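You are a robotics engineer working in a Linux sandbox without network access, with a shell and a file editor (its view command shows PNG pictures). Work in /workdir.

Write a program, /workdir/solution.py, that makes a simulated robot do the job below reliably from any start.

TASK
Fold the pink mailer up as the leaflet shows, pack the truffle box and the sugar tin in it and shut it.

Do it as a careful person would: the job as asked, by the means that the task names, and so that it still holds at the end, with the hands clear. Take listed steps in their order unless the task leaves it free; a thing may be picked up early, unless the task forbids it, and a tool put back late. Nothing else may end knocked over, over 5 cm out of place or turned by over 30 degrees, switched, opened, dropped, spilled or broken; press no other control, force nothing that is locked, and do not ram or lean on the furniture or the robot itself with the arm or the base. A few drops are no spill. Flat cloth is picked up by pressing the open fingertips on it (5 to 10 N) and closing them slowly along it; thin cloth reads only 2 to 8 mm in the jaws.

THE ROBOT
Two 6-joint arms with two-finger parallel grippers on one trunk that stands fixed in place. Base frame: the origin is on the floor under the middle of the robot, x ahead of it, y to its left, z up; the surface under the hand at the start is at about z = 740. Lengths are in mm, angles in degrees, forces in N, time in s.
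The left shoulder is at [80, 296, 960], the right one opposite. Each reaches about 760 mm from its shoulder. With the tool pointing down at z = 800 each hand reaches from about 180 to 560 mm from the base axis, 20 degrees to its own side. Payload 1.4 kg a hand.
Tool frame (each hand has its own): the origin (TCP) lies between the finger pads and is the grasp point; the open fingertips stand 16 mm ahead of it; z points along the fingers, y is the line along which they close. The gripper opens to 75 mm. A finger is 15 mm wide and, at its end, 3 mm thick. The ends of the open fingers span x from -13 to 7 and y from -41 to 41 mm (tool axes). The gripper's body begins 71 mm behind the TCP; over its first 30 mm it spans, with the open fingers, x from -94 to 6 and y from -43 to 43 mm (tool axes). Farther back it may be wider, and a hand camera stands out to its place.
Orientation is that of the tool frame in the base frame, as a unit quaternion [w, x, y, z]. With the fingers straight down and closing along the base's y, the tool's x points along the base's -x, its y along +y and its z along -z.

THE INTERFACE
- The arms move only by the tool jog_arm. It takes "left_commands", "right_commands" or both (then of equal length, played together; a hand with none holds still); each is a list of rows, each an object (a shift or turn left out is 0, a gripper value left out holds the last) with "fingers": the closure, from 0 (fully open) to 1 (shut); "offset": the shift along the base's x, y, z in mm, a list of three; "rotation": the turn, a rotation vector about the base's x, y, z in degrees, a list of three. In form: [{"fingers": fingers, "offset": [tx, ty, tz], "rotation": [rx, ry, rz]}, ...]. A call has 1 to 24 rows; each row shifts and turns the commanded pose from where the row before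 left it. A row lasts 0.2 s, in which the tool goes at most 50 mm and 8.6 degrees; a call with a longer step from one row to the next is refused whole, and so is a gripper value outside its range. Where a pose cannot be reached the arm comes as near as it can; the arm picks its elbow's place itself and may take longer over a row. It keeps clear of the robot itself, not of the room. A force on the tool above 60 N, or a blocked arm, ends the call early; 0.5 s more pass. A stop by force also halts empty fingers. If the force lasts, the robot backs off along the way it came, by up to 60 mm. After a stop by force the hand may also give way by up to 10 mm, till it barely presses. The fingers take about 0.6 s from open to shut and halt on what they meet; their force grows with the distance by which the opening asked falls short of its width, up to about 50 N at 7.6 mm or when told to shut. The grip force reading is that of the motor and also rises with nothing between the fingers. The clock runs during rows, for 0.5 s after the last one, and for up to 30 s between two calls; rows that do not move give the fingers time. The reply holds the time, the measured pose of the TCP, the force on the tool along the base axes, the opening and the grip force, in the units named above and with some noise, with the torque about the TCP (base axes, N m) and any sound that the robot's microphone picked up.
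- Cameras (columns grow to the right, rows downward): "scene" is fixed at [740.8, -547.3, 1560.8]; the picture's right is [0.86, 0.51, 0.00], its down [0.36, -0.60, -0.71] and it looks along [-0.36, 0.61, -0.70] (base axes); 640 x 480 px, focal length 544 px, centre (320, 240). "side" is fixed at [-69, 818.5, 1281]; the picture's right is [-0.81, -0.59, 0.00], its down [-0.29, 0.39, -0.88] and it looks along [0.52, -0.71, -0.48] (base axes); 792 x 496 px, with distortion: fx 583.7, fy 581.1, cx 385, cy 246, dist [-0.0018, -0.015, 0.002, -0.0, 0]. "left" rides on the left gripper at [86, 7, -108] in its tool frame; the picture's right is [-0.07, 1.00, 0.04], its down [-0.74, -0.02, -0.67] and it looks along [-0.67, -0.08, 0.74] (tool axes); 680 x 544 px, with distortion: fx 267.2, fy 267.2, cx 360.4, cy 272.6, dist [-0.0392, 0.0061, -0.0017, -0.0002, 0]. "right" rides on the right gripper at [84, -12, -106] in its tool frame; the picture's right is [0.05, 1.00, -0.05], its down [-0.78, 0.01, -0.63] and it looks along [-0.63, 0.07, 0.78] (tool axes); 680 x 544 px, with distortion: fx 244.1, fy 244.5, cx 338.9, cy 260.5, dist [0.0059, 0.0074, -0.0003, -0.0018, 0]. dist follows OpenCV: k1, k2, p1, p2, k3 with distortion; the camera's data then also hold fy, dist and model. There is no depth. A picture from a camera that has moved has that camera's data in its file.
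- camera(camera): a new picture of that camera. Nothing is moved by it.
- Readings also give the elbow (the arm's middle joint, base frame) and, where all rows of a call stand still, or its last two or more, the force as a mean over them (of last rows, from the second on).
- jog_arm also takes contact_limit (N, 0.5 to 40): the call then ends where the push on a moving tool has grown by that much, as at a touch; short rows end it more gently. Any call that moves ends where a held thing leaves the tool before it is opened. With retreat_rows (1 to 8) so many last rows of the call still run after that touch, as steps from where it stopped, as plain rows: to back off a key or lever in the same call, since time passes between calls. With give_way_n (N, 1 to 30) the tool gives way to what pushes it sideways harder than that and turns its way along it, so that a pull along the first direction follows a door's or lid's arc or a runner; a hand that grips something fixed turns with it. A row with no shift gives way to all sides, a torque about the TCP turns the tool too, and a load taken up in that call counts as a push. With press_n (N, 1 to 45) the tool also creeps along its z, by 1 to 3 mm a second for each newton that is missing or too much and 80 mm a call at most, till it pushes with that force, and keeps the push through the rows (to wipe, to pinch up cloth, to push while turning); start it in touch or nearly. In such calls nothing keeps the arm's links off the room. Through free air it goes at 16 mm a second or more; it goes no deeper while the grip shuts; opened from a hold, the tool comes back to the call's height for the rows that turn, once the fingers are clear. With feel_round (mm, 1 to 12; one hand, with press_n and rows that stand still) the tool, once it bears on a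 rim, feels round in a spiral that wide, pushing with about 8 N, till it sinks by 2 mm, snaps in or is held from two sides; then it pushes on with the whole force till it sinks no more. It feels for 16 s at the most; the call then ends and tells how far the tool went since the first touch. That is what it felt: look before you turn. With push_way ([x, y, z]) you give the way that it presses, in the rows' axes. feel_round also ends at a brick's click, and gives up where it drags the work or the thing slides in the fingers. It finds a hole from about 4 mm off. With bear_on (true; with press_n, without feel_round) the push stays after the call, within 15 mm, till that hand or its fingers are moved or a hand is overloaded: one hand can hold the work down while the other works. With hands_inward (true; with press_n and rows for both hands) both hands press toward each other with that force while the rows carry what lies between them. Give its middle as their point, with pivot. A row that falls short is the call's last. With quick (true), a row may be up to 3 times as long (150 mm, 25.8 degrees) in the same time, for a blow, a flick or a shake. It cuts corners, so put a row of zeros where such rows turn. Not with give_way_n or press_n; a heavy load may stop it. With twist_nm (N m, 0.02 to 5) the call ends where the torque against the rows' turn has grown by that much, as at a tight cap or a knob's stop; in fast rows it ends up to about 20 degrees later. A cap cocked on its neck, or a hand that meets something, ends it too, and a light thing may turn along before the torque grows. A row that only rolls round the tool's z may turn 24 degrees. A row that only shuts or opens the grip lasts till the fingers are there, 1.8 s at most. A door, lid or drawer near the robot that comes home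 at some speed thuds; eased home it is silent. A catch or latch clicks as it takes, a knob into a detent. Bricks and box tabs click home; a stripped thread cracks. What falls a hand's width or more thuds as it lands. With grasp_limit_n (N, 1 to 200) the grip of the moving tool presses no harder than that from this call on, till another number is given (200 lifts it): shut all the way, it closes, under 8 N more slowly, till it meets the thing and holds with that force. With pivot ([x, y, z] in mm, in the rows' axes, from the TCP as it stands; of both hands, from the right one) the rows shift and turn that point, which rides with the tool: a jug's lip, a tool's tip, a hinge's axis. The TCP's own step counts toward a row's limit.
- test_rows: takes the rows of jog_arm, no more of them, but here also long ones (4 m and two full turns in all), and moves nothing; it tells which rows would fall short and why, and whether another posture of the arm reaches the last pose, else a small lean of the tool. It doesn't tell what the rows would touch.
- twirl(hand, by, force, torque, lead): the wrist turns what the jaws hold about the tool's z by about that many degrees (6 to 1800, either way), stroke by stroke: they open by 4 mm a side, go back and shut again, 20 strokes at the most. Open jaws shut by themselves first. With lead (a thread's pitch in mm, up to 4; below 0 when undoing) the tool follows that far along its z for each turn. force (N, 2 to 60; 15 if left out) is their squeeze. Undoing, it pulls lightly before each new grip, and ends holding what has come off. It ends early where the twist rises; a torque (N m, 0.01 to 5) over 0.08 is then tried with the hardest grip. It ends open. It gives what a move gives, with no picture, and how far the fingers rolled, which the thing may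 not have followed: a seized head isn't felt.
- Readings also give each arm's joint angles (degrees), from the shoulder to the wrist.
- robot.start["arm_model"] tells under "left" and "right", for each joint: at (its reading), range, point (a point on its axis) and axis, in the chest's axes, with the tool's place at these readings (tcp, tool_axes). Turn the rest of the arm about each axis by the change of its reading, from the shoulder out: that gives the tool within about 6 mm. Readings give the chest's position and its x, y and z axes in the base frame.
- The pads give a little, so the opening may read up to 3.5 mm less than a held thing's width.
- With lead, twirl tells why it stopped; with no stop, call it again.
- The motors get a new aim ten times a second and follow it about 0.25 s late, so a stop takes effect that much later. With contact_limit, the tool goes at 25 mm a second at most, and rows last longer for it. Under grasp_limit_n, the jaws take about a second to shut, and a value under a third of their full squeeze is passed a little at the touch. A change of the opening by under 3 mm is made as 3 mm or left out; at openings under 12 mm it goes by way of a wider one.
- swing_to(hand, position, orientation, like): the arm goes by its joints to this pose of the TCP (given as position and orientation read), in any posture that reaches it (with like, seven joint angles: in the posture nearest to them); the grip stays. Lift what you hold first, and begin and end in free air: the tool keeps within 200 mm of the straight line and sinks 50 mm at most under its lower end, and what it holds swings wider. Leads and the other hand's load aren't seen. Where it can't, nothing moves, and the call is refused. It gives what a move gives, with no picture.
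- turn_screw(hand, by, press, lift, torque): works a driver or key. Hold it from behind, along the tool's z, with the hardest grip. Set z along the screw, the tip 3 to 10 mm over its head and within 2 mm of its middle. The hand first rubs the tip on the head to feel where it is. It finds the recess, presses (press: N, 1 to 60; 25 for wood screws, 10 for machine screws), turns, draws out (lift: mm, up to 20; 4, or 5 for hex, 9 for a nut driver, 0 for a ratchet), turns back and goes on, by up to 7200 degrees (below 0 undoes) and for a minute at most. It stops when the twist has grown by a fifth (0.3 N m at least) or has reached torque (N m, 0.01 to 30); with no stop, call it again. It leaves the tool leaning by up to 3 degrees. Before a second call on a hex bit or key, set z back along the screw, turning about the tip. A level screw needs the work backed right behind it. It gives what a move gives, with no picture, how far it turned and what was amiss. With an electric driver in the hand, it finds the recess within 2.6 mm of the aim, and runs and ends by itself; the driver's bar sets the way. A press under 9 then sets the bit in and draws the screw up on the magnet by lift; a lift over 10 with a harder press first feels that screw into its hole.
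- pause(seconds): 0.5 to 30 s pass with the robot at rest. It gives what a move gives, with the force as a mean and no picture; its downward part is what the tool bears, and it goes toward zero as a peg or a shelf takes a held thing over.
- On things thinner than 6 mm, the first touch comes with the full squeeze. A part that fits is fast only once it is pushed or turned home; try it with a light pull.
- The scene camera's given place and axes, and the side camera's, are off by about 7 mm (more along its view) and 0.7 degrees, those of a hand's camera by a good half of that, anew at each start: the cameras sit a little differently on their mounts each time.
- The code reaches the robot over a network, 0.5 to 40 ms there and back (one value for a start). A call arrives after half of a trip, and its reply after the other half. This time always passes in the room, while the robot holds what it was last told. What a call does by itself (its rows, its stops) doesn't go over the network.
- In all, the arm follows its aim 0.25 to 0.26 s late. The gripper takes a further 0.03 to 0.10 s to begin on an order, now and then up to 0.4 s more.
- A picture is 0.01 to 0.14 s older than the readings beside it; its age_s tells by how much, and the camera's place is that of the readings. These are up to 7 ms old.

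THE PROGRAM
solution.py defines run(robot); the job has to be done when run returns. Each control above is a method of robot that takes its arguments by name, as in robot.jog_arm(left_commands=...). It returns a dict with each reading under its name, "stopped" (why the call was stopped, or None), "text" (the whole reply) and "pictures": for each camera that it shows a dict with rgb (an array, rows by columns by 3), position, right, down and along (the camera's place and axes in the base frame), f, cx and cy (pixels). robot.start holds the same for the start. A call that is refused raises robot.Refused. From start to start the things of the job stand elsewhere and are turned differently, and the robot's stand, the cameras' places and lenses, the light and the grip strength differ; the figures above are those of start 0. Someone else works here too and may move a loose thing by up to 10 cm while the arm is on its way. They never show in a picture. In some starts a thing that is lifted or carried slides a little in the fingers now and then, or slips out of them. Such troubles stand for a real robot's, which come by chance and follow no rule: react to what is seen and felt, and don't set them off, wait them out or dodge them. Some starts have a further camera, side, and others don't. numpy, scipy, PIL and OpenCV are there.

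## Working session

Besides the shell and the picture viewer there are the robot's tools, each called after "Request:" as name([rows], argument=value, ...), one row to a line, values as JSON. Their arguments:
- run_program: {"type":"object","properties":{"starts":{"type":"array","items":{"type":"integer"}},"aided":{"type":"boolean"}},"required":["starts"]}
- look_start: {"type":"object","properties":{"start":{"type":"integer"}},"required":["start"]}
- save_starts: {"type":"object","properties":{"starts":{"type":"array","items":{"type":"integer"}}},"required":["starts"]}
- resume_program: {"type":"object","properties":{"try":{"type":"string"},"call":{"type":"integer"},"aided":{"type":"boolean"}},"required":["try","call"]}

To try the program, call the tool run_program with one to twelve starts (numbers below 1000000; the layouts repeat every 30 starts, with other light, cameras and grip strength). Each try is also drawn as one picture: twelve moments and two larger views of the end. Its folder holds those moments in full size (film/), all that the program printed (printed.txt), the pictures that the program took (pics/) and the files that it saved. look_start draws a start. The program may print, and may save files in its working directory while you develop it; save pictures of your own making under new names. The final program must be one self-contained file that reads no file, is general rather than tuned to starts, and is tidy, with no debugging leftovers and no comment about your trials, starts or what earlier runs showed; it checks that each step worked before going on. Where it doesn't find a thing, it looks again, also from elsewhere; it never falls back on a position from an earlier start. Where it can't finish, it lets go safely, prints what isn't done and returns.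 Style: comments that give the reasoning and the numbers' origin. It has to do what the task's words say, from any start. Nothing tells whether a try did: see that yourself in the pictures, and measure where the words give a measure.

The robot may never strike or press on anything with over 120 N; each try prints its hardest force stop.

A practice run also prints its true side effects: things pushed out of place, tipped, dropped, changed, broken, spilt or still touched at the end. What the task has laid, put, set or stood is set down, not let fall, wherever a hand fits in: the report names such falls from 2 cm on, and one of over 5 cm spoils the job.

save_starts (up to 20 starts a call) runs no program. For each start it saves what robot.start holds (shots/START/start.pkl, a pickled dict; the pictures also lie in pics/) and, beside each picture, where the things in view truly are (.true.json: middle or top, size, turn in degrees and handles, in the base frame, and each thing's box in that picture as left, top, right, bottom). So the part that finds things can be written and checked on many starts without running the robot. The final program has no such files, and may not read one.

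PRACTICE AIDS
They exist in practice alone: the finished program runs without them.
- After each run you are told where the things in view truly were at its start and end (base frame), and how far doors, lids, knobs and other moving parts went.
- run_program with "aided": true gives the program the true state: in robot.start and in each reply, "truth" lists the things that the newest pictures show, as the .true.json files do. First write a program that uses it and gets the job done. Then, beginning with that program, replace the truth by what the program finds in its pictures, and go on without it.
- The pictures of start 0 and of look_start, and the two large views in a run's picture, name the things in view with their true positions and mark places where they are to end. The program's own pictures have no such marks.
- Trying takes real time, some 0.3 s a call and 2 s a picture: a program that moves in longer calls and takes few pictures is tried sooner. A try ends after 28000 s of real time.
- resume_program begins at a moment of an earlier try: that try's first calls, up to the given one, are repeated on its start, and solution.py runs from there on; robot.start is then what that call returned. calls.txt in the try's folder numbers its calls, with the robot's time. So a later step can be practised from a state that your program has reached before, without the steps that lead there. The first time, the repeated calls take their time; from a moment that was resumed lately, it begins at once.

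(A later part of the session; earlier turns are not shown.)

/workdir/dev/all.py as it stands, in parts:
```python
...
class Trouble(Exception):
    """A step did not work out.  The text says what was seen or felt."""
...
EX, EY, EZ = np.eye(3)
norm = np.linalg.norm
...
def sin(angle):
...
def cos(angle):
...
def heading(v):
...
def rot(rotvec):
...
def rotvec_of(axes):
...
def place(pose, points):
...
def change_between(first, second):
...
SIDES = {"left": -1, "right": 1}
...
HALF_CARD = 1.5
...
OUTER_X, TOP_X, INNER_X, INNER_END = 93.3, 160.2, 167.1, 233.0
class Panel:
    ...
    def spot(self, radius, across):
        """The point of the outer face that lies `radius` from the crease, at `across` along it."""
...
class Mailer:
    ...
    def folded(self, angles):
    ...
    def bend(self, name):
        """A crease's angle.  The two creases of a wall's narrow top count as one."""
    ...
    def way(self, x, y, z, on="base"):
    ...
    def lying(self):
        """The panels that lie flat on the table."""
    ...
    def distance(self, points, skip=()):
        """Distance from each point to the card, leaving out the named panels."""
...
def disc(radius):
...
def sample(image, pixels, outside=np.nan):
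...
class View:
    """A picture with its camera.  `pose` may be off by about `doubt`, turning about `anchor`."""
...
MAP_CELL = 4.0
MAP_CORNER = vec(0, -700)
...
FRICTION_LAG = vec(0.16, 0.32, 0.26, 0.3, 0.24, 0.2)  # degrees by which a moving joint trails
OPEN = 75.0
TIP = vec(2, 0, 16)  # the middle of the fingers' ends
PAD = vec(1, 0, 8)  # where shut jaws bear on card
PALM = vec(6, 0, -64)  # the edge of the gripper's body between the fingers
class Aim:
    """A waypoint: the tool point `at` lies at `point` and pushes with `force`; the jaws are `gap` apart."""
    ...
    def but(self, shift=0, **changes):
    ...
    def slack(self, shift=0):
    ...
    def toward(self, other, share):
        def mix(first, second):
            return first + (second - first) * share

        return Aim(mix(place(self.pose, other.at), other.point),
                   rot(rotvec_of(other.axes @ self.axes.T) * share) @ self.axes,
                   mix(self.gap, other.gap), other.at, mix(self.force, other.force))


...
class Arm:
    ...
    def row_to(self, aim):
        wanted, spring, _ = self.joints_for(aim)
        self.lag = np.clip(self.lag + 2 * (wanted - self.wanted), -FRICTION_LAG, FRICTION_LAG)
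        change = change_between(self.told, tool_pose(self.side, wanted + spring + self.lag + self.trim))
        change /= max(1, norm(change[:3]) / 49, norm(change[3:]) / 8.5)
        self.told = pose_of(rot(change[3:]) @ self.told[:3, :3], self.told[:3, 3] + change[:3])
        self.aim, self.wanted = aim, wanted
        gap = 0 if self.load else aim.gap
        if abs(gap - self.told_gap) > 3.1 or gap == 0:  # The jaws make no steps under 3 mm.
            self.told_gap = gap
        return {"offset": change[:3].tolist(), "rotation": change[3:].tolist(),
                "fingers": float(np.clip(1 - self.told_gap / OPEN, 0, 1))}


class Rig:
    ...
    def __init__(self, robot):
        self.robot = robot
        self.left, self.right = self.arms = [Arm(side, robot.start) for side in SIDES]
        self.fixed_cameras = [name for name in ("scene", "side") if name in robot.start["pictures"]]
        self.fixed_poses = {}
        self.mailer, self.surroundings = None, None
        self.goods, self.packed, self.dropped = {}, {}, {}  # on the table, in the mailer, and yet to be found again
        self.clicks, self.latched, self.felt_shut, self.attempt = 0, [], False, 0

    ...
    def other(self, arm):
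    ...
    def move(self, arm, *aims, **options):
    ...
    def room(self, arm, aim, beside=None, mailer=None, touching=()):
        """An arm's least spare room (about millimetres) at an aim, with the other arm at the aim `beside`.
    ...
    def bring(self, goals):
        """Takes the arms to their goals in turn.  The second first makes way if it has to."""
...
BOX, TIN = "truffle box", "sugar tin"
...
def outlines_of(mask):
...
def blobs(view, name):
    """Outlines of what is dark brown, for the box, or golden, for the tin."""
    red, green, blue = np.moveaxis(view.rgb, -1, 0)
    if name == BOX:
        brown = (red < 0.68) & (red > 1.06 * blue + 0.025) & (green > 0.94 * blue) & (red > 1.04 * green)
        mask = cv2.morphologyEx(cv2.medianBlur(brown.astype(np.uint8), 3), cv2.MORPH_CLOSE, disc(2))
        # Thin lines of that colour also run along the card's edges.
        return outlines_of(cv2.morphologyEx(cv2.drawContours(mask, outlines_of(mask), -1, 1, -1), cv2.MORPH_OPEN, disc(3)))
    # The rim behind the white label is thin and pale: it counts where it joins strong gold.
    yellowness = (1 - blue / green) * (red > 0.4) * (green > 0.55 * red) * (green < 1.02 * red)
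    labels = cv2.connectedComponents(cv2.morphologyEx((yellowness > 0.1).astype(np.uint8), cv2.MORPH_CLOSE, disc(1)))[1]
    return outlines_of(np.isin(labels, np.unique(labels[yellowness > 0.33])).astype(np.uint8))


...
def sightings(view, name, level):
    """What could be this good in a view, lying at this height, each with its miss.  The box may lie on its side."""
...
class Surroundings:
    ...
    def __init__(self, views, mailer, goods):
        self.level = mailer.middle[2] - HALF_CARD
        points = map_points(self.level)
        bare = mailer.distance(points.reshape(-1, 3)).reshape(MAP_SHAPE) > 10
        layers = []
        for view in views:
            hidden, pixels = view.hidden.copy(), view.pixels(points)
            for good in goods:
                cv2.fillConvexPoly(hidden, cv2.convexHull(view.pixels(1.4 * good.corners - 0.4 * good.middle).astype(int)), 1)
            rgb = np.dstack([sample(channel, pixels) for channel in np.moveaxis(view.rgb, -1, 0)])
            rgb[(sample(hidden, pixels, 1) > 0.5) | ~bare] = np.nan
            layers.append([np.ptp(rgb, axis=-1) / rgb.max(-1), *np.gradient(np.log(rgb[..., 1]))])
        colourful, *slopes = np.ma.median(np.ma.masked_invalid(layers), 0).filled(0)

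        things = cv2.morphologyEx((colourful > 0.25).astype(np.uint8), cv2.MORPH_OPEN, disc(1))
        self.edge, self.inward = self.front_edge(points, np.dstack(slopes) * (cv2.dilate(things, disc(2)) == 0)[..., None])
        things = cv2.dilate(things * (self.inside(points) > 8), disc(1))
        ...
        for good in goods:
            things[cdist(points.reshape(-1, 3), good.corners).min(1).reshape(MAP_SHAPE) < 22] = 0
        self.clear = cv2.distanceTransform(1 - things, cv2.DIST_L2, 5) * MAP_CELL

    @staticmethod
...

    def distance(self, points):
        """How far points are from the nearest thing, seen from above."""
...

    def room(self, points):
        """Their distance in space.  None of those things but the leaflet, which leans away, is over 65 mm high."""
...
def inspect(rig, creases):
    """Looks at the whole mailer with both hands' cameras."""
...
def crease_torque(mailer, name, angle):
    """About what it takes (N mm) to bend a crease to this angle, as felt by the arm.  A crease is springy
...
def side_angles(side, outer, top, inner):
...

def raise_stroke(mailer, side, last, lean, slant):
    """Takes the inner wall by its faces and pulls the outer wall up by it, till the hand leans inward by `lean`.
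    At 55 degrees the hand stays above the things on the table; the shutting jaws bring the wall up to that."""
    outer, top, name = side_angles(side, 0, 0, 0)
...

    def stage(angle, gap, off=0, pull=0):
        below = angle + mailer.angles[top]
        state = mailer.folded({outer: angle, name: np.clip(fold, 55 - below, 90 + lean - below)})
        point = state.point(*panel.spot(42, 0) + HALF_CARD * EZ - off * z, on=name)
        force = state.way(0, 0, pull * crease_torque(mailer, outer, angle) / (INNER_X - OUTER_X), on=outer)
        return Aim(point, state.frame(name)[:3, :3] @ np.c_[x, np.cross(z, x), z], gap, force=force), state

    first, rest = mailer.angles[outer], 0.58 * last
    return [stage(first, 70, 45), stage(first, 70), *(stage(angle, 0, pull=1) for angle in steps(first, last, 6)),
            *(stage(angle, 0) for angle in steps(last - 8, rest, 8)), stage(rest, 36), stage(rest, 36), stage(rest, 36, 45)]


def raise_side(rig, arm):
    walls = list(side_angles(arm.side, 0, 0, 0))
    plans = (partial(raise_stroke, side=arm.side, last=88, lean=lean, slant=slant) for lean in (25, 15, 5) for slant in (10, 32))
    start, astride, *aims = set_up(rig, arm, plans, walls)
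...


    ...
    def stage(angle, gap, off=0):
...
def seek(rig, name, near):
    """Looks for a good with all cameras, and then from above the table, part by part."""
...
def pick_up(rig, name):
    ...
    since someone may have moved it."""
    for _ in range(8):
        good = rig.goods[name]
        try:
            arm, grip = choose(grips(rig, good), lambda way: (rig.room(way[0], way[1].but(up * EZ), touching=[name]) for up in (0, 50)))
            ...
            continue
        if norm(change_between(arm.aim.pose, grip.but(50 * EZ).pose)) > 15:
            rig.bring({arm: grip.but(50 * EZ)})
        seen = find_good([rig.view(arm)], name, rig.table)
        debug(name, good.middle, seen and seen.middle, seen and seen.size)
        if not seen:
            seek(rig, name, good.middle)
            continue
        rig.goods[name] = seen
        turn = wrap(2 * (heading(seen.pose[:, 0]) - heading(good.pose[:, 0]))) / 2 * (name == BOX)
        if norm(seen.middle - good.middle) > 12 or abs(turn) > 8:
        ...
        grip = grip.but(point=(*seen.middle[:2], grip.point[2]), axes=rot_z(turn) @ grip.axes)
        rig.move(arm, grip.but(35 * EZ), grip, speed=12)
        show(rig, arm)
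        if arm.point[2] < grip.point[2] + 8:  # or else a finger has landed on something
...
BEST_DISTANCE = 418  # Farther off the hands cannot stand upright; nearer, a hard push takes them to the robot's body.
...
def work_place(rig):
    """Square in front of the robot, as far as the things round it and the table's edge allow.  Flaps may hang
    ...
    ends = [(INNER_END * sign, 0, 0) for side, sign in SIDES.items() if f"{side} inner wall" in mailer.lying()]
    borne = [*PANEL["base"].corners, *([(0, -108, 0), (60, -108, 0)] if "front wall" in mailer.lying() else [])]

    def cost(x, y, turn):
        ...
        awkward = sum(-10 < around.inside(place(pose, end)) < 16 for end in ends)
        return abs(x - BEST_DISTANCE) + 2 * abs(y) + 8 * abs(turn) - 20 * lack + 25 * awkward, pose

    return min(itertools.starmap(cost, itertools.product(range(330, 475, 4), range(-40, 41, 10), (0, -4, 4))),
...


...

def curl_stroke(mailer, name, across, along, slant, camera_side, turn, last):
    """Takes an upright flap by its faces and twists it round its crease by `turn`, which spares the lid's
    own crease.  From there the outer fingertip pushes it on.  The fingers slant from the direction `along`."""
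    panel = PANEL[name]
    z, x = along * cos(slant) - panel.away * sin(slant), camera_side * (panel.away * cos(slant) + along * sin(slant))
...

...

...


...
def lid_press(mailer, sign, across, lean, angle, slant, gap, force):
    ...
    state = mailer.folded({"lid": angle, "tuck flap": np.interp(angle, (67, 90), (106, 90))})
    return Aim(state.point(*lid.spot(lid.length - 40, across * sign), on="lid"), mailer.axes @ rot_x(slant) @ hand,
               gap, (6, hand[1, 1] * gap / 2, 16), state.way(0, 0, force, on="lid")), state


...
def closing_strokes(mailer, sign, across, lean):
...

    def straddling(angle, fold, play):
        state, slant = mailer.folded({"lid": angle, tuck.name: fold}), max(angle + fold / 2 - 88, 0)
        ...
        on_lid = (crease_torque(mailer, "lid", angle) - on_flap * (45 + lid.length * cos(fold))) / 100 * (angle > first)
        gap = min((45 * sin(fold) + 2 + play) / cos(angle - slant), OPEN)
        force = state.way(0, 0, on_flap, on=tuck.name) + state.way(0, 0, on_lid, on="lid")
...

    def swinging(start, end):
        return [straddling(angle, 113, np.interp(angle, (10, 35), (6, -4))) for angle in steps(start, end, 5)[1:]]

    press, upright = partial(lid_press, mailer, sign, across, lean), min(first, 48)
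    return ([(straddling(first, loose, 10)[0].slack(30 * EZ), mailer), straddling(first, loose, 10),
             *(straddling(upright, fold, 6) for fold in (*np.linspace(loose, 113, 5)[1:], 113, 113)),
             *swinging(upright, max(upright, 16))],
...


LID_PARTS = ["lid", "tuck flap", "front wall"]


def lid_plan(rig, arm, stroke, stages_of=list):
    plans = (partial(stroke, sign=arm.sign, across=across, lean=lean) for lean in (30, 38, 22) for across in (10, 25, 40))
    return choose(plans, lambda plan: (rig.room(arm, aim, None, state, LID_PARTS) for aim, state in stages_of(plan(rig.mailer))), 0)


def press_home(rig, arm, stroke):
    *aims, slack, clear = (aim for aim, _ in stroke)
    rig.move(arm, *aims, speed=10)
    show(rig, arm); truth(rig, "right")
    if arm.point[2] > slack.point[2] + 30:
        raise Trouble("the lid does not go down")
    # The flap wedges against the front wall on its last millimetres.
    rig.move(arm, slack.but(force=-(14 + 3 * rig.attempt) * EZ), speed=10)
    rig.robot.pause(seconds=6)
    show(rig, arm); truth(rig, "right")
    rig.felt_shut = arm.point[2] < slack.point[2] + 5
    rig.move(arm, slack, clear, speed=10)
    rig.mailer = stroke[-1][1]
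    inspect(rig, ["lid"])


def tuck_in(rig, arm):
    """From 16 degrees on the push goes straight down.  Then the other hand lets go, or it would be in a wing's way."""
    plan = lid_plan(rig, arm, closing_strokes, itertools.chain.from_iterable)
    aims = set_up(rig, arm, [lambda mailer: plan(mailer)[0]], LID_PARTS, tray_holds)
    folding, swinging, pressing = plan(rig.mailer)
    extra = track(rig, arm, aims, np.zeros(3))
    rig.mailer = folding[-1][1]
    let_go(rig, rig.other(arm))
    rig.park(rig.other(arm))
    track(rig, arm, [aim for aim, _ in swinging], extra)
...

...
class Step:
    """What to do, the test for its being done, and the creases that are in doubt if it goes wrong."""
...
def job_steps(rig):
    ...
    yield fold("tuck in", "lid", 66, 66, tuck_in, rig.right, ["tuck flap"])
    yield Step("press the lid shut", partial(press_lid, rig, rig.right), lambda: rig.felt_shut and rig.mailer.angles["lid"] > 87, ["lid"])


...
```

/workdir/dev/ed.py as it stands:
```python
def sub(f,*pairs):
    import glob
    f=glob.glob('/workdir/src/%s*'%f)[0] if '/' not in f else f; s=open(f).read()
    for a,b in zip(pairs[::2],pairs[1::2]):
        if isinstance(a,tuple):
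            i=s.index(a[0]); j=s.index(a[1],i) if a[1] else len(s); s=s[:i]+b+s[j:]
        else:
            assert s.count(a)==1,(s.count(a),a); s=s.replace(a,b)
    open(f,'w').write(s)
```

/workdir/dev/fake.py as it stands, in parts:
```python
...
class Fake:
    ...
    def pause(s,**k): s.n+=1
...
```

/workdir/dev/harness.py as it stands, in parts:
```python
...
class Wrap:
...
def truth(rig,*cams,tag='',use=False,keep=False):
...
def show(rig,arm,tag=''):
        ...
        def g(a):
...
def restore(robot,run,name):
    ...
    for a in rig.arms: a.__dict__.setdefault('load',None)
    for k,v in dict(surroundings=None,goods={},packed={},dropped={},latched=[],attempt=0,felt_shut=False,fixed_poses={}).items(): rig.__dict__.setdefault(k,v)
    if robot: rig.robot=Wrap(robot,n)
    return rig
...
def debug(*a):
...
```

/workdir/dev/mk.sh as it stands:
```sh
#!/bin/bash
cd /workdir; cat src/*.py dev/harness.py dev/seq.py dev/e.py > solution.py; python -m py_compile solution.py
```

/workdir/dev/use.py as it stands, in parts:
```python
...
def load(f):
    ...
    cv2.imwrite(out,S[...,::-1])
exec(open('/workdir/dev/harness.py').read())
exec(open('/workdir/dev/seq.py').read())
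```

View /workdir/dev/m.png

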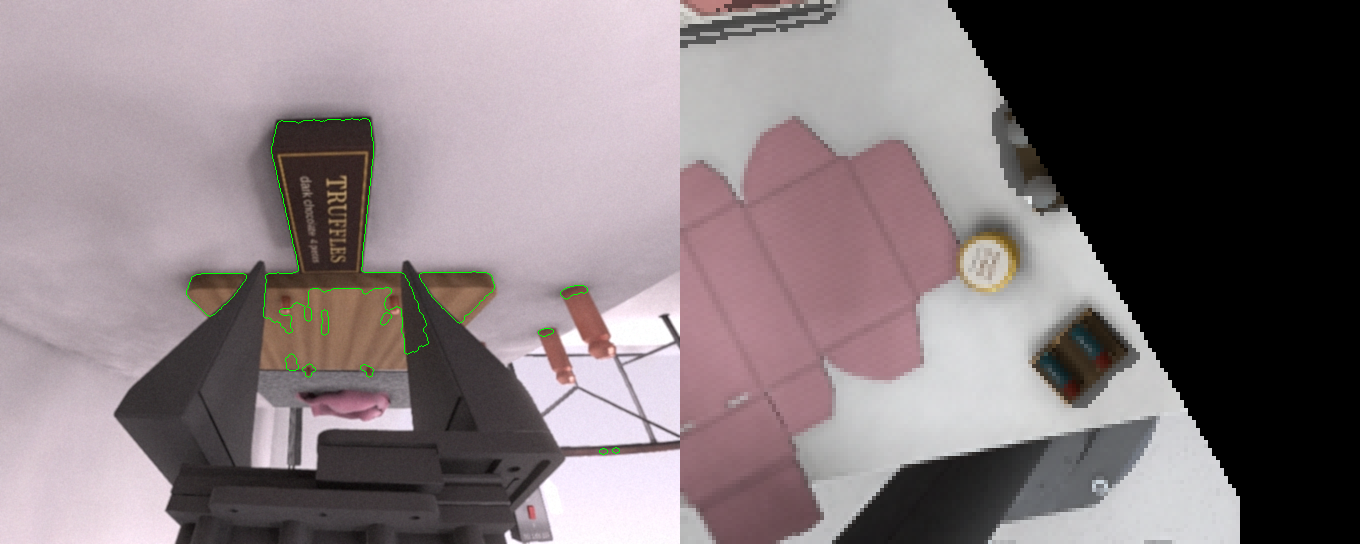

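```bash
cd /workdir/dev; cat > p.py <<'EOF'
from ed import sub
sub('f_',('        mask = cv2.morphologyEx(cv2.medianBlur(brown','    # The rim behind'),'''        # Wood is a yellower brown.  With and without it, one outline fits even if the box lies by a board.
        masks = (cv2.morphologyEx(cv2.medianBlur(mask.astype(np.uint8), 3), cv2.MORPH_CLOSE, disc(2))
                 for mask in (brown, brown & (green - blue < 0.6 * (red - green) + 0.01)))
        # Thin lines of that colour also run along the card's edges.
        return [outline for mask in masks for outline in outlines_of(
            cv2.morphologyEx(cv2.drawContours(mask, outlines_of(mask), -1, 1, -1), cv2.MORPH_OPEN, disc(3)))]
''')
sub('j1','''            seek(rig, name, good.middle)
            continue
        rig.goods[name] = seen
''','''            seek(rig, name, good.middle)
        seen = rig.goods[name] = seen or rig.goods[name]
''','''        if norm(change_between(arm.aim.pose, grip.but(50 * EZ).pose)) > 15:
            rig.bring({arm: grip.but(50 * EZ)})
''','''        hover(arm, grip)
''','''        rig.move(arm, grip.but(35 * EZ), grip, speed=12)
''','''        hover(arm, grip)
        rig.move(arm, grip.but(35 * EZ), grip, speed=12)
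''','''    for _ in range(8):
        good = rig.goods[name]
''','''    def hover(arm, grip):
        if norm(change_between(arm.aim.pose, grip.but(50 * EZ).pose)) > 30:
            rig.bring({arm: grip.but(50 * EZ)})

    for _ in range(8):
        good = rig.goods[name]
''')
sub('j2','''    borne = [''','''    for_hands = [(INNER_END * sign * share, y, 0) for side, sign in SIDES.items() if f"{side} outer wall" in mailer.lying()
                 for share in (1.05, 1.15) for y in (-30, 0, 30)]
    borne = [''','''        return abs(x - BEST_DISTANCE) + 2 * abs(y) + 8 * abs(turn) - 20 * lack + 25 * awkward, pose
''','''        cramped = np.maximum(20 - around.distance(place(pose, for_hands)), 0).sum() if for_hands else 0
        return abs(x - BEST_DISTANCE) + 2 * abs(y) + 8 * abs(turn) - 20 * lack + 25 * awkward + 1.5 * cramped, pose
''')
sub('i_','def raise_stroke(mailer, side, last, lean, slant):','def raise_stroke(mailer, side, last, steep, lean, slant):',
'''    At 55 degrees the hand stays above the things on the table; the shutting jaws bring the wall up to that."""''',
'''    A `steep` hand stays above the things on the table; the shutting jaws bring the wall up to its slope."""''',
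('    def stage(angle, gap, off=0, pull=0):\n        below','        force = state.way(0, 0, pull * crease_torque(mailer, outer'),'''    def stage(angle, gap, off=0, aside=0, pull=0):
        below = angle + mailer.angles[top]
        state = mailer.folded({outer: angle, name: np.clip(fold, steep - below, 90 + lean - below)})
        point = state.point(*panel.spot(42, 0) + (HALF_CARD - aside) * EZ - off * z, on=name)
''','''    return [stage(first, 70, 45), stage(first, 70), *(''','''    aside = max(panel.length * sin(steep - first - mailer.bend(name)) - 27, 0)
    return [stage(first, 70, 45, aside), stage(first, 70, 0, aside),
            *(''','''last=88, lean=lean, slant=slant) for lean in (25, 15, 5) for slant in (10, 32))''','''last=88, steep=steep, lean=lean, slant=slant)
             for steep in (55, 68) for lean in (25, 15, 5) for slant in (10, 32))''')
sub('e_','''        return Aim(mix(place(self.pose, other.at), other.point),
                   rot(rotvec_of(other.axes @ self.axes.T) * share) @ self.axes,
                   mix(self.gap, other.gap), other.at, mix(self.force, other.force))''','''        gap = mix(self.gap, other.gap)
        return Aim(mix(place(self.pose, other.at), other.point),
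                   rot(rotvec_of(other.axes @ self.axes.T) * share) @ self.axes,
                   gap if abs(gap - other.gap) > JAW_STEP else other.gap, other.at, mix(self.force, other.force))''',
'''> 3.1 or gap == 0:  # The jaws make no steps under 3 mm.''','''> JAW_STEP or gap == 0:''','''OPEN = 75.0
''','''OPEN = 75.0
JAW_STEP = 3.1  # the jaws make no smaller steps
''','self.felt_shut, self.attempt = 0, [], False, 0','self.felt_lid, self.attempt = 0, [], 0, 0')
sub('k_','''    def straddling(angle, fold, play):''','''    def straddling(angle, fold, gap=None):''',
'''        gap = min((45 * sin(fold) + 2 + play) / cos(angle - slant), OPEN)''','''        gap = gap or min((45 * sin(fold) + 12) / cos(angle - slant), OPEN)''',
'''straddling(angle, 113, np.interp(angle, (10, 35), (6, -4)))''','''straddling(angle, 113, 2 * 45 * cos(113 / 2))''',
'''[(straddling(first, loose, 10)[0].slack(30 * EZ), mailer), straddling(first, loose, 10),''','''[(straddling(first, loose)[0].slack(30 * EZ), mailer), straddling(first, loose),''',
'straddling(upright, fold, 6)','straddling(upright, fold)',
('def press_home','def tuck_in'),'''def press_home(rig, arm, stroke):
    """Presses the lid down, and feels how far it comes up again: that shows only poorly in pictures."""
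    *aims, slack, clear = (aim for aim, _ in stroke)
    rig.move(arm, *aims, speed=10)
    show(rig, arm); truth(rig, "right")
    if arm.point[2] > slack.point[2] + 30:
        raise Trouble("the lid does not go down")
    # The flap wedges against the front wall on its last millimetres.
    rig.move(arm, slack.but(force=-(14 + 3 * rig.attempt) * EZ), speed=10)
    rig.robot.pause(seconds=15)
    show(rig, arm); truth(rig, "right")
    rig.move(arm, aims[-1], speed=10)
    shut = min(arm.point[2], slack.point[2] + 3)
    show(rig, arm); truth(rig, "right")
    rig.move(arm, slack, slack.but(25 * EZ), speed=10, rest=8)
    truth(rig, "right")
    rig.move(arm, slack.but(force=-EZ), speed=6)
    rig.felt_lid = 91 - heading((PRESS_RADIUS, arm.point[2] - shut))
    show(rig, arm); truth(rig, "right"); debug("felt", rig.felt_lid)
    rig.move(arm, clear)
    rig.mailer = stroke[-1][1]
    inspect(rig, ["lid"])


''','lid.spot(lid.length - 40, across * sign)','lid.spot(PRESS_RADIUS, across * sign)',
'''LID_PARTS = ["lid", "tuck flap", "front wall"]


''','','''


def curl_stroke''','''

LID_PARTS = ["lid", "tuck flap", "front wall"]
PRESS_RADIUS = 75  # so far from its hinge a fingertip presses the lid, while the other one hangs outside


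def curl_stroke''')
sub('m_','''    yield Step("press the lid shut", partial(press_lid, rig, rig.right), lambda: rig.felt_shut and rig.mailer.angles["lid"] > 87, ["lid"])
''','''    last = Step("press the lid shut", partial(press_lid, rig, rig.right),
                lambda: rig.mailer.angles["lid"] > 80 and rig.felt_lid > (89 if last.attempts < 2 else 86), ["lid"])
    yield last
''')
sub('/workdir/dev/harness.py','felt_shut=False,','felt_lid=0,')
EOF
python p.py; ./mk.sh; cat > t1.py <<'EOF'
from use import *
p=load('/workdir/runs/111_start8/pics/812_left.png'); v=View(p)
for n,(x,y) in dict(box=(300,200),end=(320,135),side=(290,280),top=(330,300)).items(): print(n,(100*v.rgb[y-2:y+3,x-2:x+3].mean((0,1))))
print([(g.middle,g.size,round(m,3)) for g,m in sightings(v,BOX,750)])
for r in ('111_start0/','108_start2/'):
    rig=restore(None,r,'rlow'); arm=rig.right; W=list(side_angles('right',0,0,0))
    print(rig.mailer.middle,work_place(rig)[:3,3],[round(min(rig.room(arm,a,None,s,W) for a,s in raise_stroke(rig.mailer,'right',88,st,25,sl))) for st in (55,68) for sl in (10,32)])
for r in sorted(glob.glob('/workdir/runs/1[01][481]*')):
    if glob.glob(r+'/ck_cal.pkl'): rig=restore(None,r[14:]+'/','cal'); P=work_place(rig); print(r[14:],P[:2,3],round(heading(P[:,0])),end='; ')
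EOF
python t1.py
```

```text
box [24.4 18.9 16.6]
end [25.1 20.7 19.4]
side [33.5 26.6 19.1]
top [70.8 57.2 43.1]
[(array([587.9, 427.2, 760.8]), array([102.9,  45.1,  21.6]), np.float64(0.018))]
[393.4   1.9 744. ] [390.  10. 744.] [-16, -7, -9, -4]
[427.9   5.3 744.4] [418.    0.  744.4] [1, 17, 1, 34]
104_start13 [470.   0.] -90; 104_start19 [446.   0.] -90; 104_start4 [338.   0.] -90; 104_start5 [418.   0.] -90; 108_start0 [390.  10.] -90; 108_start2 [418.   0.] -90; 108_start3 [446.   0.] -90; 108_start6 [358.   0.] -90; 111_start0 [390.  10.] -90; 111_start6 [358.   0.] -90; 111_start8 [418.   0.] -90; 111_start9 [442.   0.] -90; 
```

```bash
cd /workdir/dev; python - <<'EOF'
import json,glob,collections
H=collections.defaultdict(list)
for f in glob.glob('/workdir/shots/*/pics/*.true.json'):
    T=json.load(open(f))['things']; z=[t['centre'][2] for t in T if t['name']=='pink mailer']
    for t in T:
        if z and 'mailer' not in t['name'] and 'centre' in t and t.get('size'): H[t['name']].append((t['centre'][2]+t['size'][2]/2-z[0]+1.5,t['centre'][1]))
for k,v in H.items(): print(k,round(max(a for a,b in v)),round(min(b for a,b in v)),round(max(b for a,b in v)),end='; ')
EOF
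cat > p.py <<'EOF'
from ed import sub
sub('f_','''        self.clear = cv2.distanceTransform(1 - things, cv2.DIST_L2, 5) * MAP_CELL
''','''        slim = things * (1 - cv2.dilate(cv2.erode(things, disc(6)), disc(11)))
        self.clear, self.clear_of_slim = (cv2.distanceTransform(1 - mask, cv2.DIST_L2, 5) * MAP_CELL for mask in (things, slim))
''',('    def distance(self, points):',None),'''    def distance(self, points, slim=False):
        """How far points are from the nearest thing, seen from above."""
        cells = ((points[..., :2] - MAP_CORNER) / MAP_CELL)[..., ::-1]
        return sample(self.clear_of_slim if slim else self.clear, cells, 100) - MAP_CELL / 2

    def room(self, points):
        """Their distance in space.  Apart from the leaflet, which leans away, the slim things are up to 65 mm
        high and the broad ones up to 50."""
        return np.min([np.hypot(np.maximum(self.distance(points, slim), 0), np.maximum(points[:, 2] - self.level - height, 0))
                       for slim, height in ((False, 50), (True, 65))], 0)


''')
sub('j2','(1.05, 1.15)','(1.08, 1.2)','np.maximum(20 - around.distance(place(pose, for_hands)), 0).sum()','max(20 - around.distance(place(pose, for_hands)).min(), 0)','1.5 * cramped','3 * cramped')
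sub('/workdir/dev/harness.py','''    if robot: rig.robot''','''    if rig.surroundings: rig.surroundings.__dict__.setdefault('clear_of_slim',rig.surroundings.clear+200)
    if robot: rig.robot''')
EOF
python p.py; ./mk.sh; python t1.py | tail -3; python feas.py '[360,420,470]' '[-30,30]' '[-90]' 'ff bs bf fe cs rs' | tail -8
```

```text
truffle box 24 117 534; sugar tin 21 -395 -12; copper post 62 338 807; battery 22 -664 -294; battery rest 16 -658 -310; white globe 46 -636 -212; napkin holder 30 479 789; globe holder 12 -597 -345; marquee heart 26 -730 -525; [393.4   1.9 744. ] [394.   0. 744.] [-10, -5, -1, 0]
[427.9   5.3 744.4] [418.    0.  744.4] [1, 28, 1, 34]
104_start13 [470.   0.] -90; 104_start19 [446.   0.] -90; 104_start4 [338.   0.] -90; 104_start5 [418.   0.] -90; 108_start0 [390.   0.] -90; 108_start2 [418.   0.] -90; 108_start3 [446.   0.] -90; 108_start6 [358.   0.] -90; 111_start0 [394.   0.] -90; 111_start6 [358.   0.] -90; 111_start8 [418.   0.] -90; 111_start9 [442.   0.] -90;                ff bs bf fe cs rsmultiprocessing.pool.RemoteTraceback: 
"""
Traceback (most recent call last):
  File "/workdir/dev/feas.py", line 25, in one
    try: ST[n][1](rig,rig.arms[k]); r=min(rooms,default=6); out+='#' if r>=5.5 else '+' if r>=0 else '-'
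         ~~~~~~~~^^^^^^^^^^^^^^^^^
  File "/workdir/dev/feas.py", line 14, in <lambda>
    bs=(A|FE,lambda r,a:scoop(r,a,a.side+' back ear',50,[85])),bf=(A|FE|{'left back ear':24,'right back ear':24},lambda r,a:fold_over(r,a,a.side+' back ear',148,[85],1)),
                        ~~~~~^^^^^^^^^^^^^^^^^^^^^^^^^^^^^^^^
TypeError: scoop() missing 1 required positional argument: 'seconds'
"""

The above exception was the direct cause of the following exception:

Traceback (most recent call last):
  File "/workdir/dev/feas.py", line 30, in <module>
    for l in Pool(2).imap(one,[(x,y,w) for w in eval(sys.argv[3]) for y in eval(sys.argv[2]) for x in eval(sys.argv[1])]): print(l,flush=True)
             ~~~~~~~~~~~~^^^^^^^^^^^^^^^^^^^^^^^^^^^^^^^^^^^^^^^^^^^^^^^^^^^^^^^^^^^^^^^^^^^^^^^^^^^^^^^^^^^^^^^^^^^^^^^^
TypeError: scoop() missing 1 required positional argument: 'seconds'
```

```bash
cd /workdir; ls; wc -l src/*.py dev/harness.py dev/seq.py dev/e.py; cat dev/mk.sh; cat dev/e.py; cat dev/harness.py; cat dev/seq.py
```

```text
__pycache__
dev
pics
runs
shots
solution.py
src
src_bak_102
start0
   156 src/a_geometry.py
   137 src/b_mailer.py
   258 src/c_vision.py
    84 src/d_calibration.py
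   327 src/e_motion.py
   136 src/f_table.py
   155 src/g_survey.py
   176 src/h_strokes.py
   397 src/i_flaps.py
   218 src/j1_goods.py
   184 src/j2_place.py
   150 src/k_lid.py
   130 src/m_job.py
   180 dev/harness.py
     1 dev/seq.py
     1 dev/e.py
  2690 total
#!/bin/bash
cd /workdir; cat src/*.py dev/harness.py dev/seq.py dev/e.py > solution.py; python -m py_compile solution.py
def main(robot): go(Rig(Wrap(robot)))
# ---- development harness (not part of the final program) ----
import pickle, os, time, traceback
np.set_printoptions(precision=1,suppress=True,linewidth=200)
SHORT={p.name:''.join(w[0] for w in p.name.split()) for p in PANELS}
class Wrap:
    def __init__(s,robot,n=0): s.r=robot; s.start=robot.start; s.Refused=robot.Refused; s.n=n; s.truth={}; s.pics=[]; s.t=0
    def __getattr__(s,k):
        def f(**kw):
            s.n+=1; r=getattr(s.r,k)(**kw); s.t=r.get('t',s.t)
            if k=='camera': s.truth.update({t['name']:t for t in r.get('truth') or []}); s.pic=r['pictures'][kw['camera']]
            for l in r['text'].split('\n'):
                if not l.startswith(('left_','right_','chest','t:')): open('texts.txt','a').write('%d %s\n'%(s.n,l[:300]))
                if re.search('sound|short|click|heard|thud|microph',l): debug('  #%d'%s.n,l[:200])
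            return r
        return f
QUIET=()
FMT='%s=%.0f'
def angs(d): return ' '.join(FMT%(SHORT[k],v) for k,v in d.items() if abs(v)>.7 and SHORT[k] not in QUIET)
def truth(rig,*cams,tag='',use=False,keep=False):
    R=rig.robot
    if R.start.get('truth') is None: return {}
    if cams and not keep: R.truth={}
    for c in cams: R.camera(camera=c); cv2.imwrite('p%03d_%s.jpg'%(R.n,c),np.asarray(R.pic['rgb'],np.uint8)[...,::-1])
    m=R.truth.get('pink mailer'); A={p.name:R.truth['pink mailer '+p.name]['now'] for p in PANELS[1:] if 'pink mailer '+p.name in R.truth}
    if m: debug('  #%d TRUE'%R.n,tag,[int(v) for v in m['centre']],int(m['yaw']),m['tilt'] or '',angs(A))
    if use: rig.mailer=rig.mailer.folded(A)
    return A
def show(rig,arm,tag=''):
    M=rig.mailer; debug('  #%d'%rig.robot.n,tag,arm.side[0],place(inverse(M.pose),arm.point),'err',M.axes.T@(arm.point-arm.aim.point),'push',M.axes.T@arm.push,'w',arm.gap)
_look=look
def tangles(R): return {p.name:R.truth['pink mailer '+p.name]['now'] for p in PANELS[1:] if 'pink mailer '+p.name in R.truth}
def look(rig,*arms,**kw):
    R=rig.robot; R.truth={}; guess=rig.mailer; got=[]
    def spy(f):
        def g(a):
            v=f(a); got.append(({**R.pic,'rgb':cv2.imencode('.png',np.asarray(R.pic['rgb'],np.uint8),[cv2.IMWRITE_PNG_COMPRESSION,1])[1]},getattr(a,'side',None),v.pose,v.anchor,np.packbits(v.hidden))); return v
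        return g
    rig.view,rig.fixed_view=spy(rig.view),spy(rig.fixed_view); r=0
    try: r=_look(rig,*arms,**kw)
    finally:
        del rig.view,rig.fixed_view
        pickle.dump(dict(views=got,pose=guess.pose,angles=guess.angles,kw=kw,truth=R.truth,out=(rig.mailer.pose,rig.mailer.angles)),open('look%03d.pkl'%R.n,'wb'))
        M=rig.mailer; T=M.folded(tangles(R))
        debug('#%d look'%R.n,''.join(a.side[0] for a in arms),'%.2f'%r,M.middle[:2],'%.1f'%heading(M.axes[:,0]),*['%s=%.0f'%(SHORT[k],M.bend(k))+('(%+.0f)'%(M.bend(k)-T.bend(k)) if R.truth else '') for k in kw.get('creases') or {}])
    return r
def pack_state(o):
    if isinstance(o,(list,tuple)): return type(o)(pack_state(x) for x in o)
    if isinstance(o,dict): return {k:pack_state(v) for k,v in o.items()}
    if type(o).__name__ in globals() and hasattr(o,'__dict__'): return {'__cls':type(o).__name__,**{k:pack_state(v) for k,v in o.__dict__.items() if k not in('robot','arms','shapes')}}
    return o
def unpack_state(o):
    if isinstance(o,(list,tuple)): return type(o)(unpack_state(x) for x in o)
    if isinstance(o,dict):
        d={k:unpack_state(v) for k,v in o.items() if k!='__cls'}
        if '__cls' not in o: return d
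        x=object.__new__(globals()[o['__cls']]); x.__dict__.update(d)
        if o['__cls']=='Aim': x.shapes={}
        if o['__cls']=='Mailer': x.__init__(x.pose,x.angles)
        return x
    return o
def save(rig,name):
    pickle.dump((rig.robot.n,pack_state(rig)),open('ck_%s.pkl'%name,'wb')); open('cks.txt','a').write('%s %d %.0f\n'%(name,rig.robot.n,rig.robot.t))
def restore(robot,run,name):
    import glob
    n,st=pickle.load(open(glob.glob('/workdir/runs/%s/ck_%s.pkl'%(run+'*'*(run[-1]!='/'),name))[0],'rb')); rig=unpack_state(st); rig.arms=[rig.left,rig.right]
    for a in rig.arms: a.__dict__.setdefault('load',None)
    for k,v in dict(surroundings=None,goods={},packed={},dropped={},latched=[],attempt=0,felt_lid=0,fixed_poses={}).items(): rig.__dict__.setdefault(k,v)
    if rig.surroundings: rig.surroundings.__dict__.setdefault('clear_of_slim',rig.surroundings.clear+200)
    if robot: rig.robot=Wrap(robot,n)
    return rig
VERBOSE=False
def debug(*a):
    t=re.sub(' +',' ',' '.join(str({k:v for k,v in x.items() if isinstance(v,(int,float,str))} if isinstance(x,dict) else x) for x in a)).replace('[ ','[')
    open('log.txt','a').write(t+'\n')
    if VERBOSE: print(t)
def note(*a): open('notes.txt','a').write(' '.join(str({k:v for k,v in x.items() if isinstance(v,(int,float,str))} if isinstance(x,dict) else x) for x in a)+'\n')
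_Step=Step.__init__
def _si(s,text,action,is_done,creases=()):
    def act():
        rig=action.args[0]; name=''.join(w[0] for w in text.split() if w!='the'); debug('==',text,rig.attempt)
        try: action()
        finally:
            if rig.robot.start.get('truth') is not None: truth(rig,'scene',keep=True)
        save(rig,name+(str(rig.attempt) if rig.attempt else ''))
        if not is_done(): print('not done:',text,angs({k:rig.mailer.angles[k] for k in creases}))
        if name==UNTIL: raise SystemExit(0)
    _Step(s,text,act,is_done,creases)
Step.__init__=_si; UNTIL=None
_survey=survey
def survey(rig):
    if rig.surroundings is None: _survey(rig); save(rig,'cal')
def go(rig):
    for a in rig.arms: a.read(rig.robot.start)
    global Rig; R0=Rig; Rig=lambda robot:rig
    try: _run(rig.robot)
    finally: Rig=R0
_Tr=Trouble.__init__
def _ti(s,t): _Tr(s,t); debug('TROUBLE',t,*[f.name for f in traceback.extract_stack()[-7:-1]])
Trouble.__init__=_ti
def bname(i):
    n=len(FINGER_BALLS)
    if i<FINGERS: return 'f(%d,%d)'%(FINGER_BALLS[i%n,0],FINGER_BALLS[i%n,2])
    if i<GRIPPER: return 'h(%d,%d)'%(HAND_BALLS[i-FINGERS,0],HAND_BALLS[i-FINGERS,2])
    return 'link%d'%(i-len(RADII))
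def why(rig,aims,M=None,touching=(),lim=10):
    M=M or rig.mailer; out=[]; sh=[a.shape_at(b) for a,b in aims.items()]
    for (c,told,own),al,(a,aim) in zip(sh,(touching,()),aims.items()):
        s=a.side[0]; w=a.joints_for(aim); out+=[(own,s+' own %s'%np.round(w[0]+w[1]).astype(int))]
        d=(c[:,2]-RADII)[FINGERS:]-rig.table-8; out+=[(d.min(),s+' table '+bname(d.argmin()+FINGERS))]
        for p in PANELS:
            d=M.distance(c,[n for n in PANEL if n!=p.name])-RADII; d[FINGERS:]-=3; d[:FINGERS]*=2
            if p.name in [*M.lying(),*al]: d[:FINGERS]=99
            out+=[(d.min(),s+' %s %s'%(SHORT[p.name],bname(d.argmin())))]
    if len(sh)==2:
        for k in (0,1):
            d=cdist(sh[0][k],sh[1][k])-RADII-RADII[:,None]-(3,22)[k]
            if k: d[:GRIPPER,:GRIPPER]=99
            i,j=np.unravel_index(d.argmin(),d.shape); out+=[(d.min(),'arms %s %s'%(bname(i),bname(j)))]
    return '; '.join('%.0f %s'%o for o in sorted(out)[:3] if o[0]<lim)
def whys(rig,arm,stroke,touching,hold=None,lim=8):
    last=None
    for i,(aim,st) in enumerate(stroke):
        w=why(rig,{arm:aim,**({rig.other(arm):hold} if hold else {})},st,touching,lim)
        if w and w!=last: print(' ',i,w)
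        last=w
def explain(room,option):
    import sys
    f=sys._getframe(2).f_locals; debug('   room %.0f'%room,sys._getframe(2).f_code.co_name)
    if 'holder' not in f: return
    rig,arm=f['rig'],f['arm']
    if option is None: return
    plan,_,above,hold=option; W=[(why(rig,{arm:aim,rig.other(arm):braced(hold,aim)},st,f['touching'],6),i) for i,(aim,st) in enumerate(plan(rig.mailer))]
    W+=[(why(rig,{arm:aim,rig.other(arm):above},st,f['touching'],6),'above') for aim,st in coarse_first(plan(rig.mailer))[:2]]
    W=[(w,str(i)) for w,i in W]
    debug('  ',min(((int(w.split()[0]),i,w) for w,i in W if w),default='')[1:],place(inverse(rig.mailer.pose),hold.point)[:2],rig.mailer.axes.T@hold.axes[:,2]*10)
def explain_travel(rig,arm,best,a,b):
    if best[1] is None: return debug('   travel: none',a,b)
    o=rig.other(arm); r=[rig.room(arm,x,o.aim) for x in best[1]]; i=int(np.argmin(r))
    debug('   travel %s %.0f ends %.0f %.0f at %d/%d'%(arm.side[0],best[0],a,b,i,len(r)),why(rig,{arm:best[1][i],o:o.aim},None,(),max(r[i]+3,3)))
_run=run
def run(robot):
    try: main(robot)
    except Exception as e: print('FAIL',repr(e),[(f.name,f.lineno) for f in traceback.extract_tb(e.__traceback__)][2:]); raise SystemExit(1)
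CHUNK=0
_work=work
def work(rig,arm,*aims,**o):
    if len(aims)<10 or not CHUNK: return _work(rig,arm,*aims,**o)
    for i in range(0,len(aims),CHUNK):
        _work(rig,arm,*aims[i:i+CHUNK],**o); show(rig,arm); truth(rig,arm.side,*CAMS)
CAMS=()
_View=View.__init__
def _vi(s,p): _View(s,p); s.pic=p
View.__init__=_vi
def dump_views(name,views,**extra):
    pickle.dump(dict(views=[({**v.pic,'rgb':cv2.imencode('.png',np.asarray(v.pic['rgb'],np.uint8))[1]},getattr(v,'side',None),v.pose,v.anchor,np.packbits(v.hidden)) for v in views],**extra),open(name,'wb'))
def load_views(f):
    d=pickle.load(open(f,'rb')); V=[]
    for p,side,pose,anchor,hid in d['views']:
        v=View({**p,'rgb':cv2.imdecode(p['rgb'],1)}); v.side,v.pose,v.anchor=side,pose,anchor; v.hidden=np.unpackbits(hid)[:v.hidden.size].reshape(v.hidden.shape)
        v.doubt=vec(1.5,1.5,1.5,.35,.35,.35) if side else vec(1,1,1,.3,.3,.2)
        V.append(v)
    return V,d
def seen(rig,arm,tag=''):
    "true tool pose relative to the mailer, from the hand's picture"
    v=rig.view(arm); v.doubt=v.doubt*4; M=rig.mailer.folded({p.name:rig.robot.truth['pink mailer '+p.name]['now'] for p in PANELS[1:] if 'pink mailer '+p.name in rig.robot.truth})
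    s=[fit_mailer([v],M,.01) for _ in range(2)][-1][1]; T=inverse(M.pose)@v.pose@inverse(arm.calibration.mount(v.mount)); A=inverse(M.pose)@arm.aim.pose
    print('  #%d'%rig.robot.n,tag,'seen',place(T,arm.aim.at),'rot',change_between(A,T)[3:],'%.2f'%s,'est',place(inverse(M.pose),arm.point),'push',M.axes.T@arm.push,angs(M.angles))
def seen(rig,arm,tag='',_s=seen):
    c=arm.correction; _s(rig,arm,tag); arm.correction=c
def auto(robot,*cands):
    "restores the checkpoint whose arms stand as the robot's do now"
    import glob
    best=None
    for c in cands:
        for f in glob.glob('/workdir/runs/%s*/ck_%s.pkl'%tuple(c.split(':'))):
            rig=restore(robot,f.split('/')[-2]+'/../'+f.split('/')[-2],f.split('ck_')[-1][:-4]) if 0 else None
            n,st=pickle.load(open(f,'rb')); d=sum(norm(st[s]['reading'][:3,3]-robot.start[s+'_position']) for s in SIDES)
            if best is None or d<best[0]: best=(d,f)
    assert best[0]<6,best
    return restore(robot,best[1].split('/')[-2]+'/',best[1].split('ck_')[-1][:-4])
```

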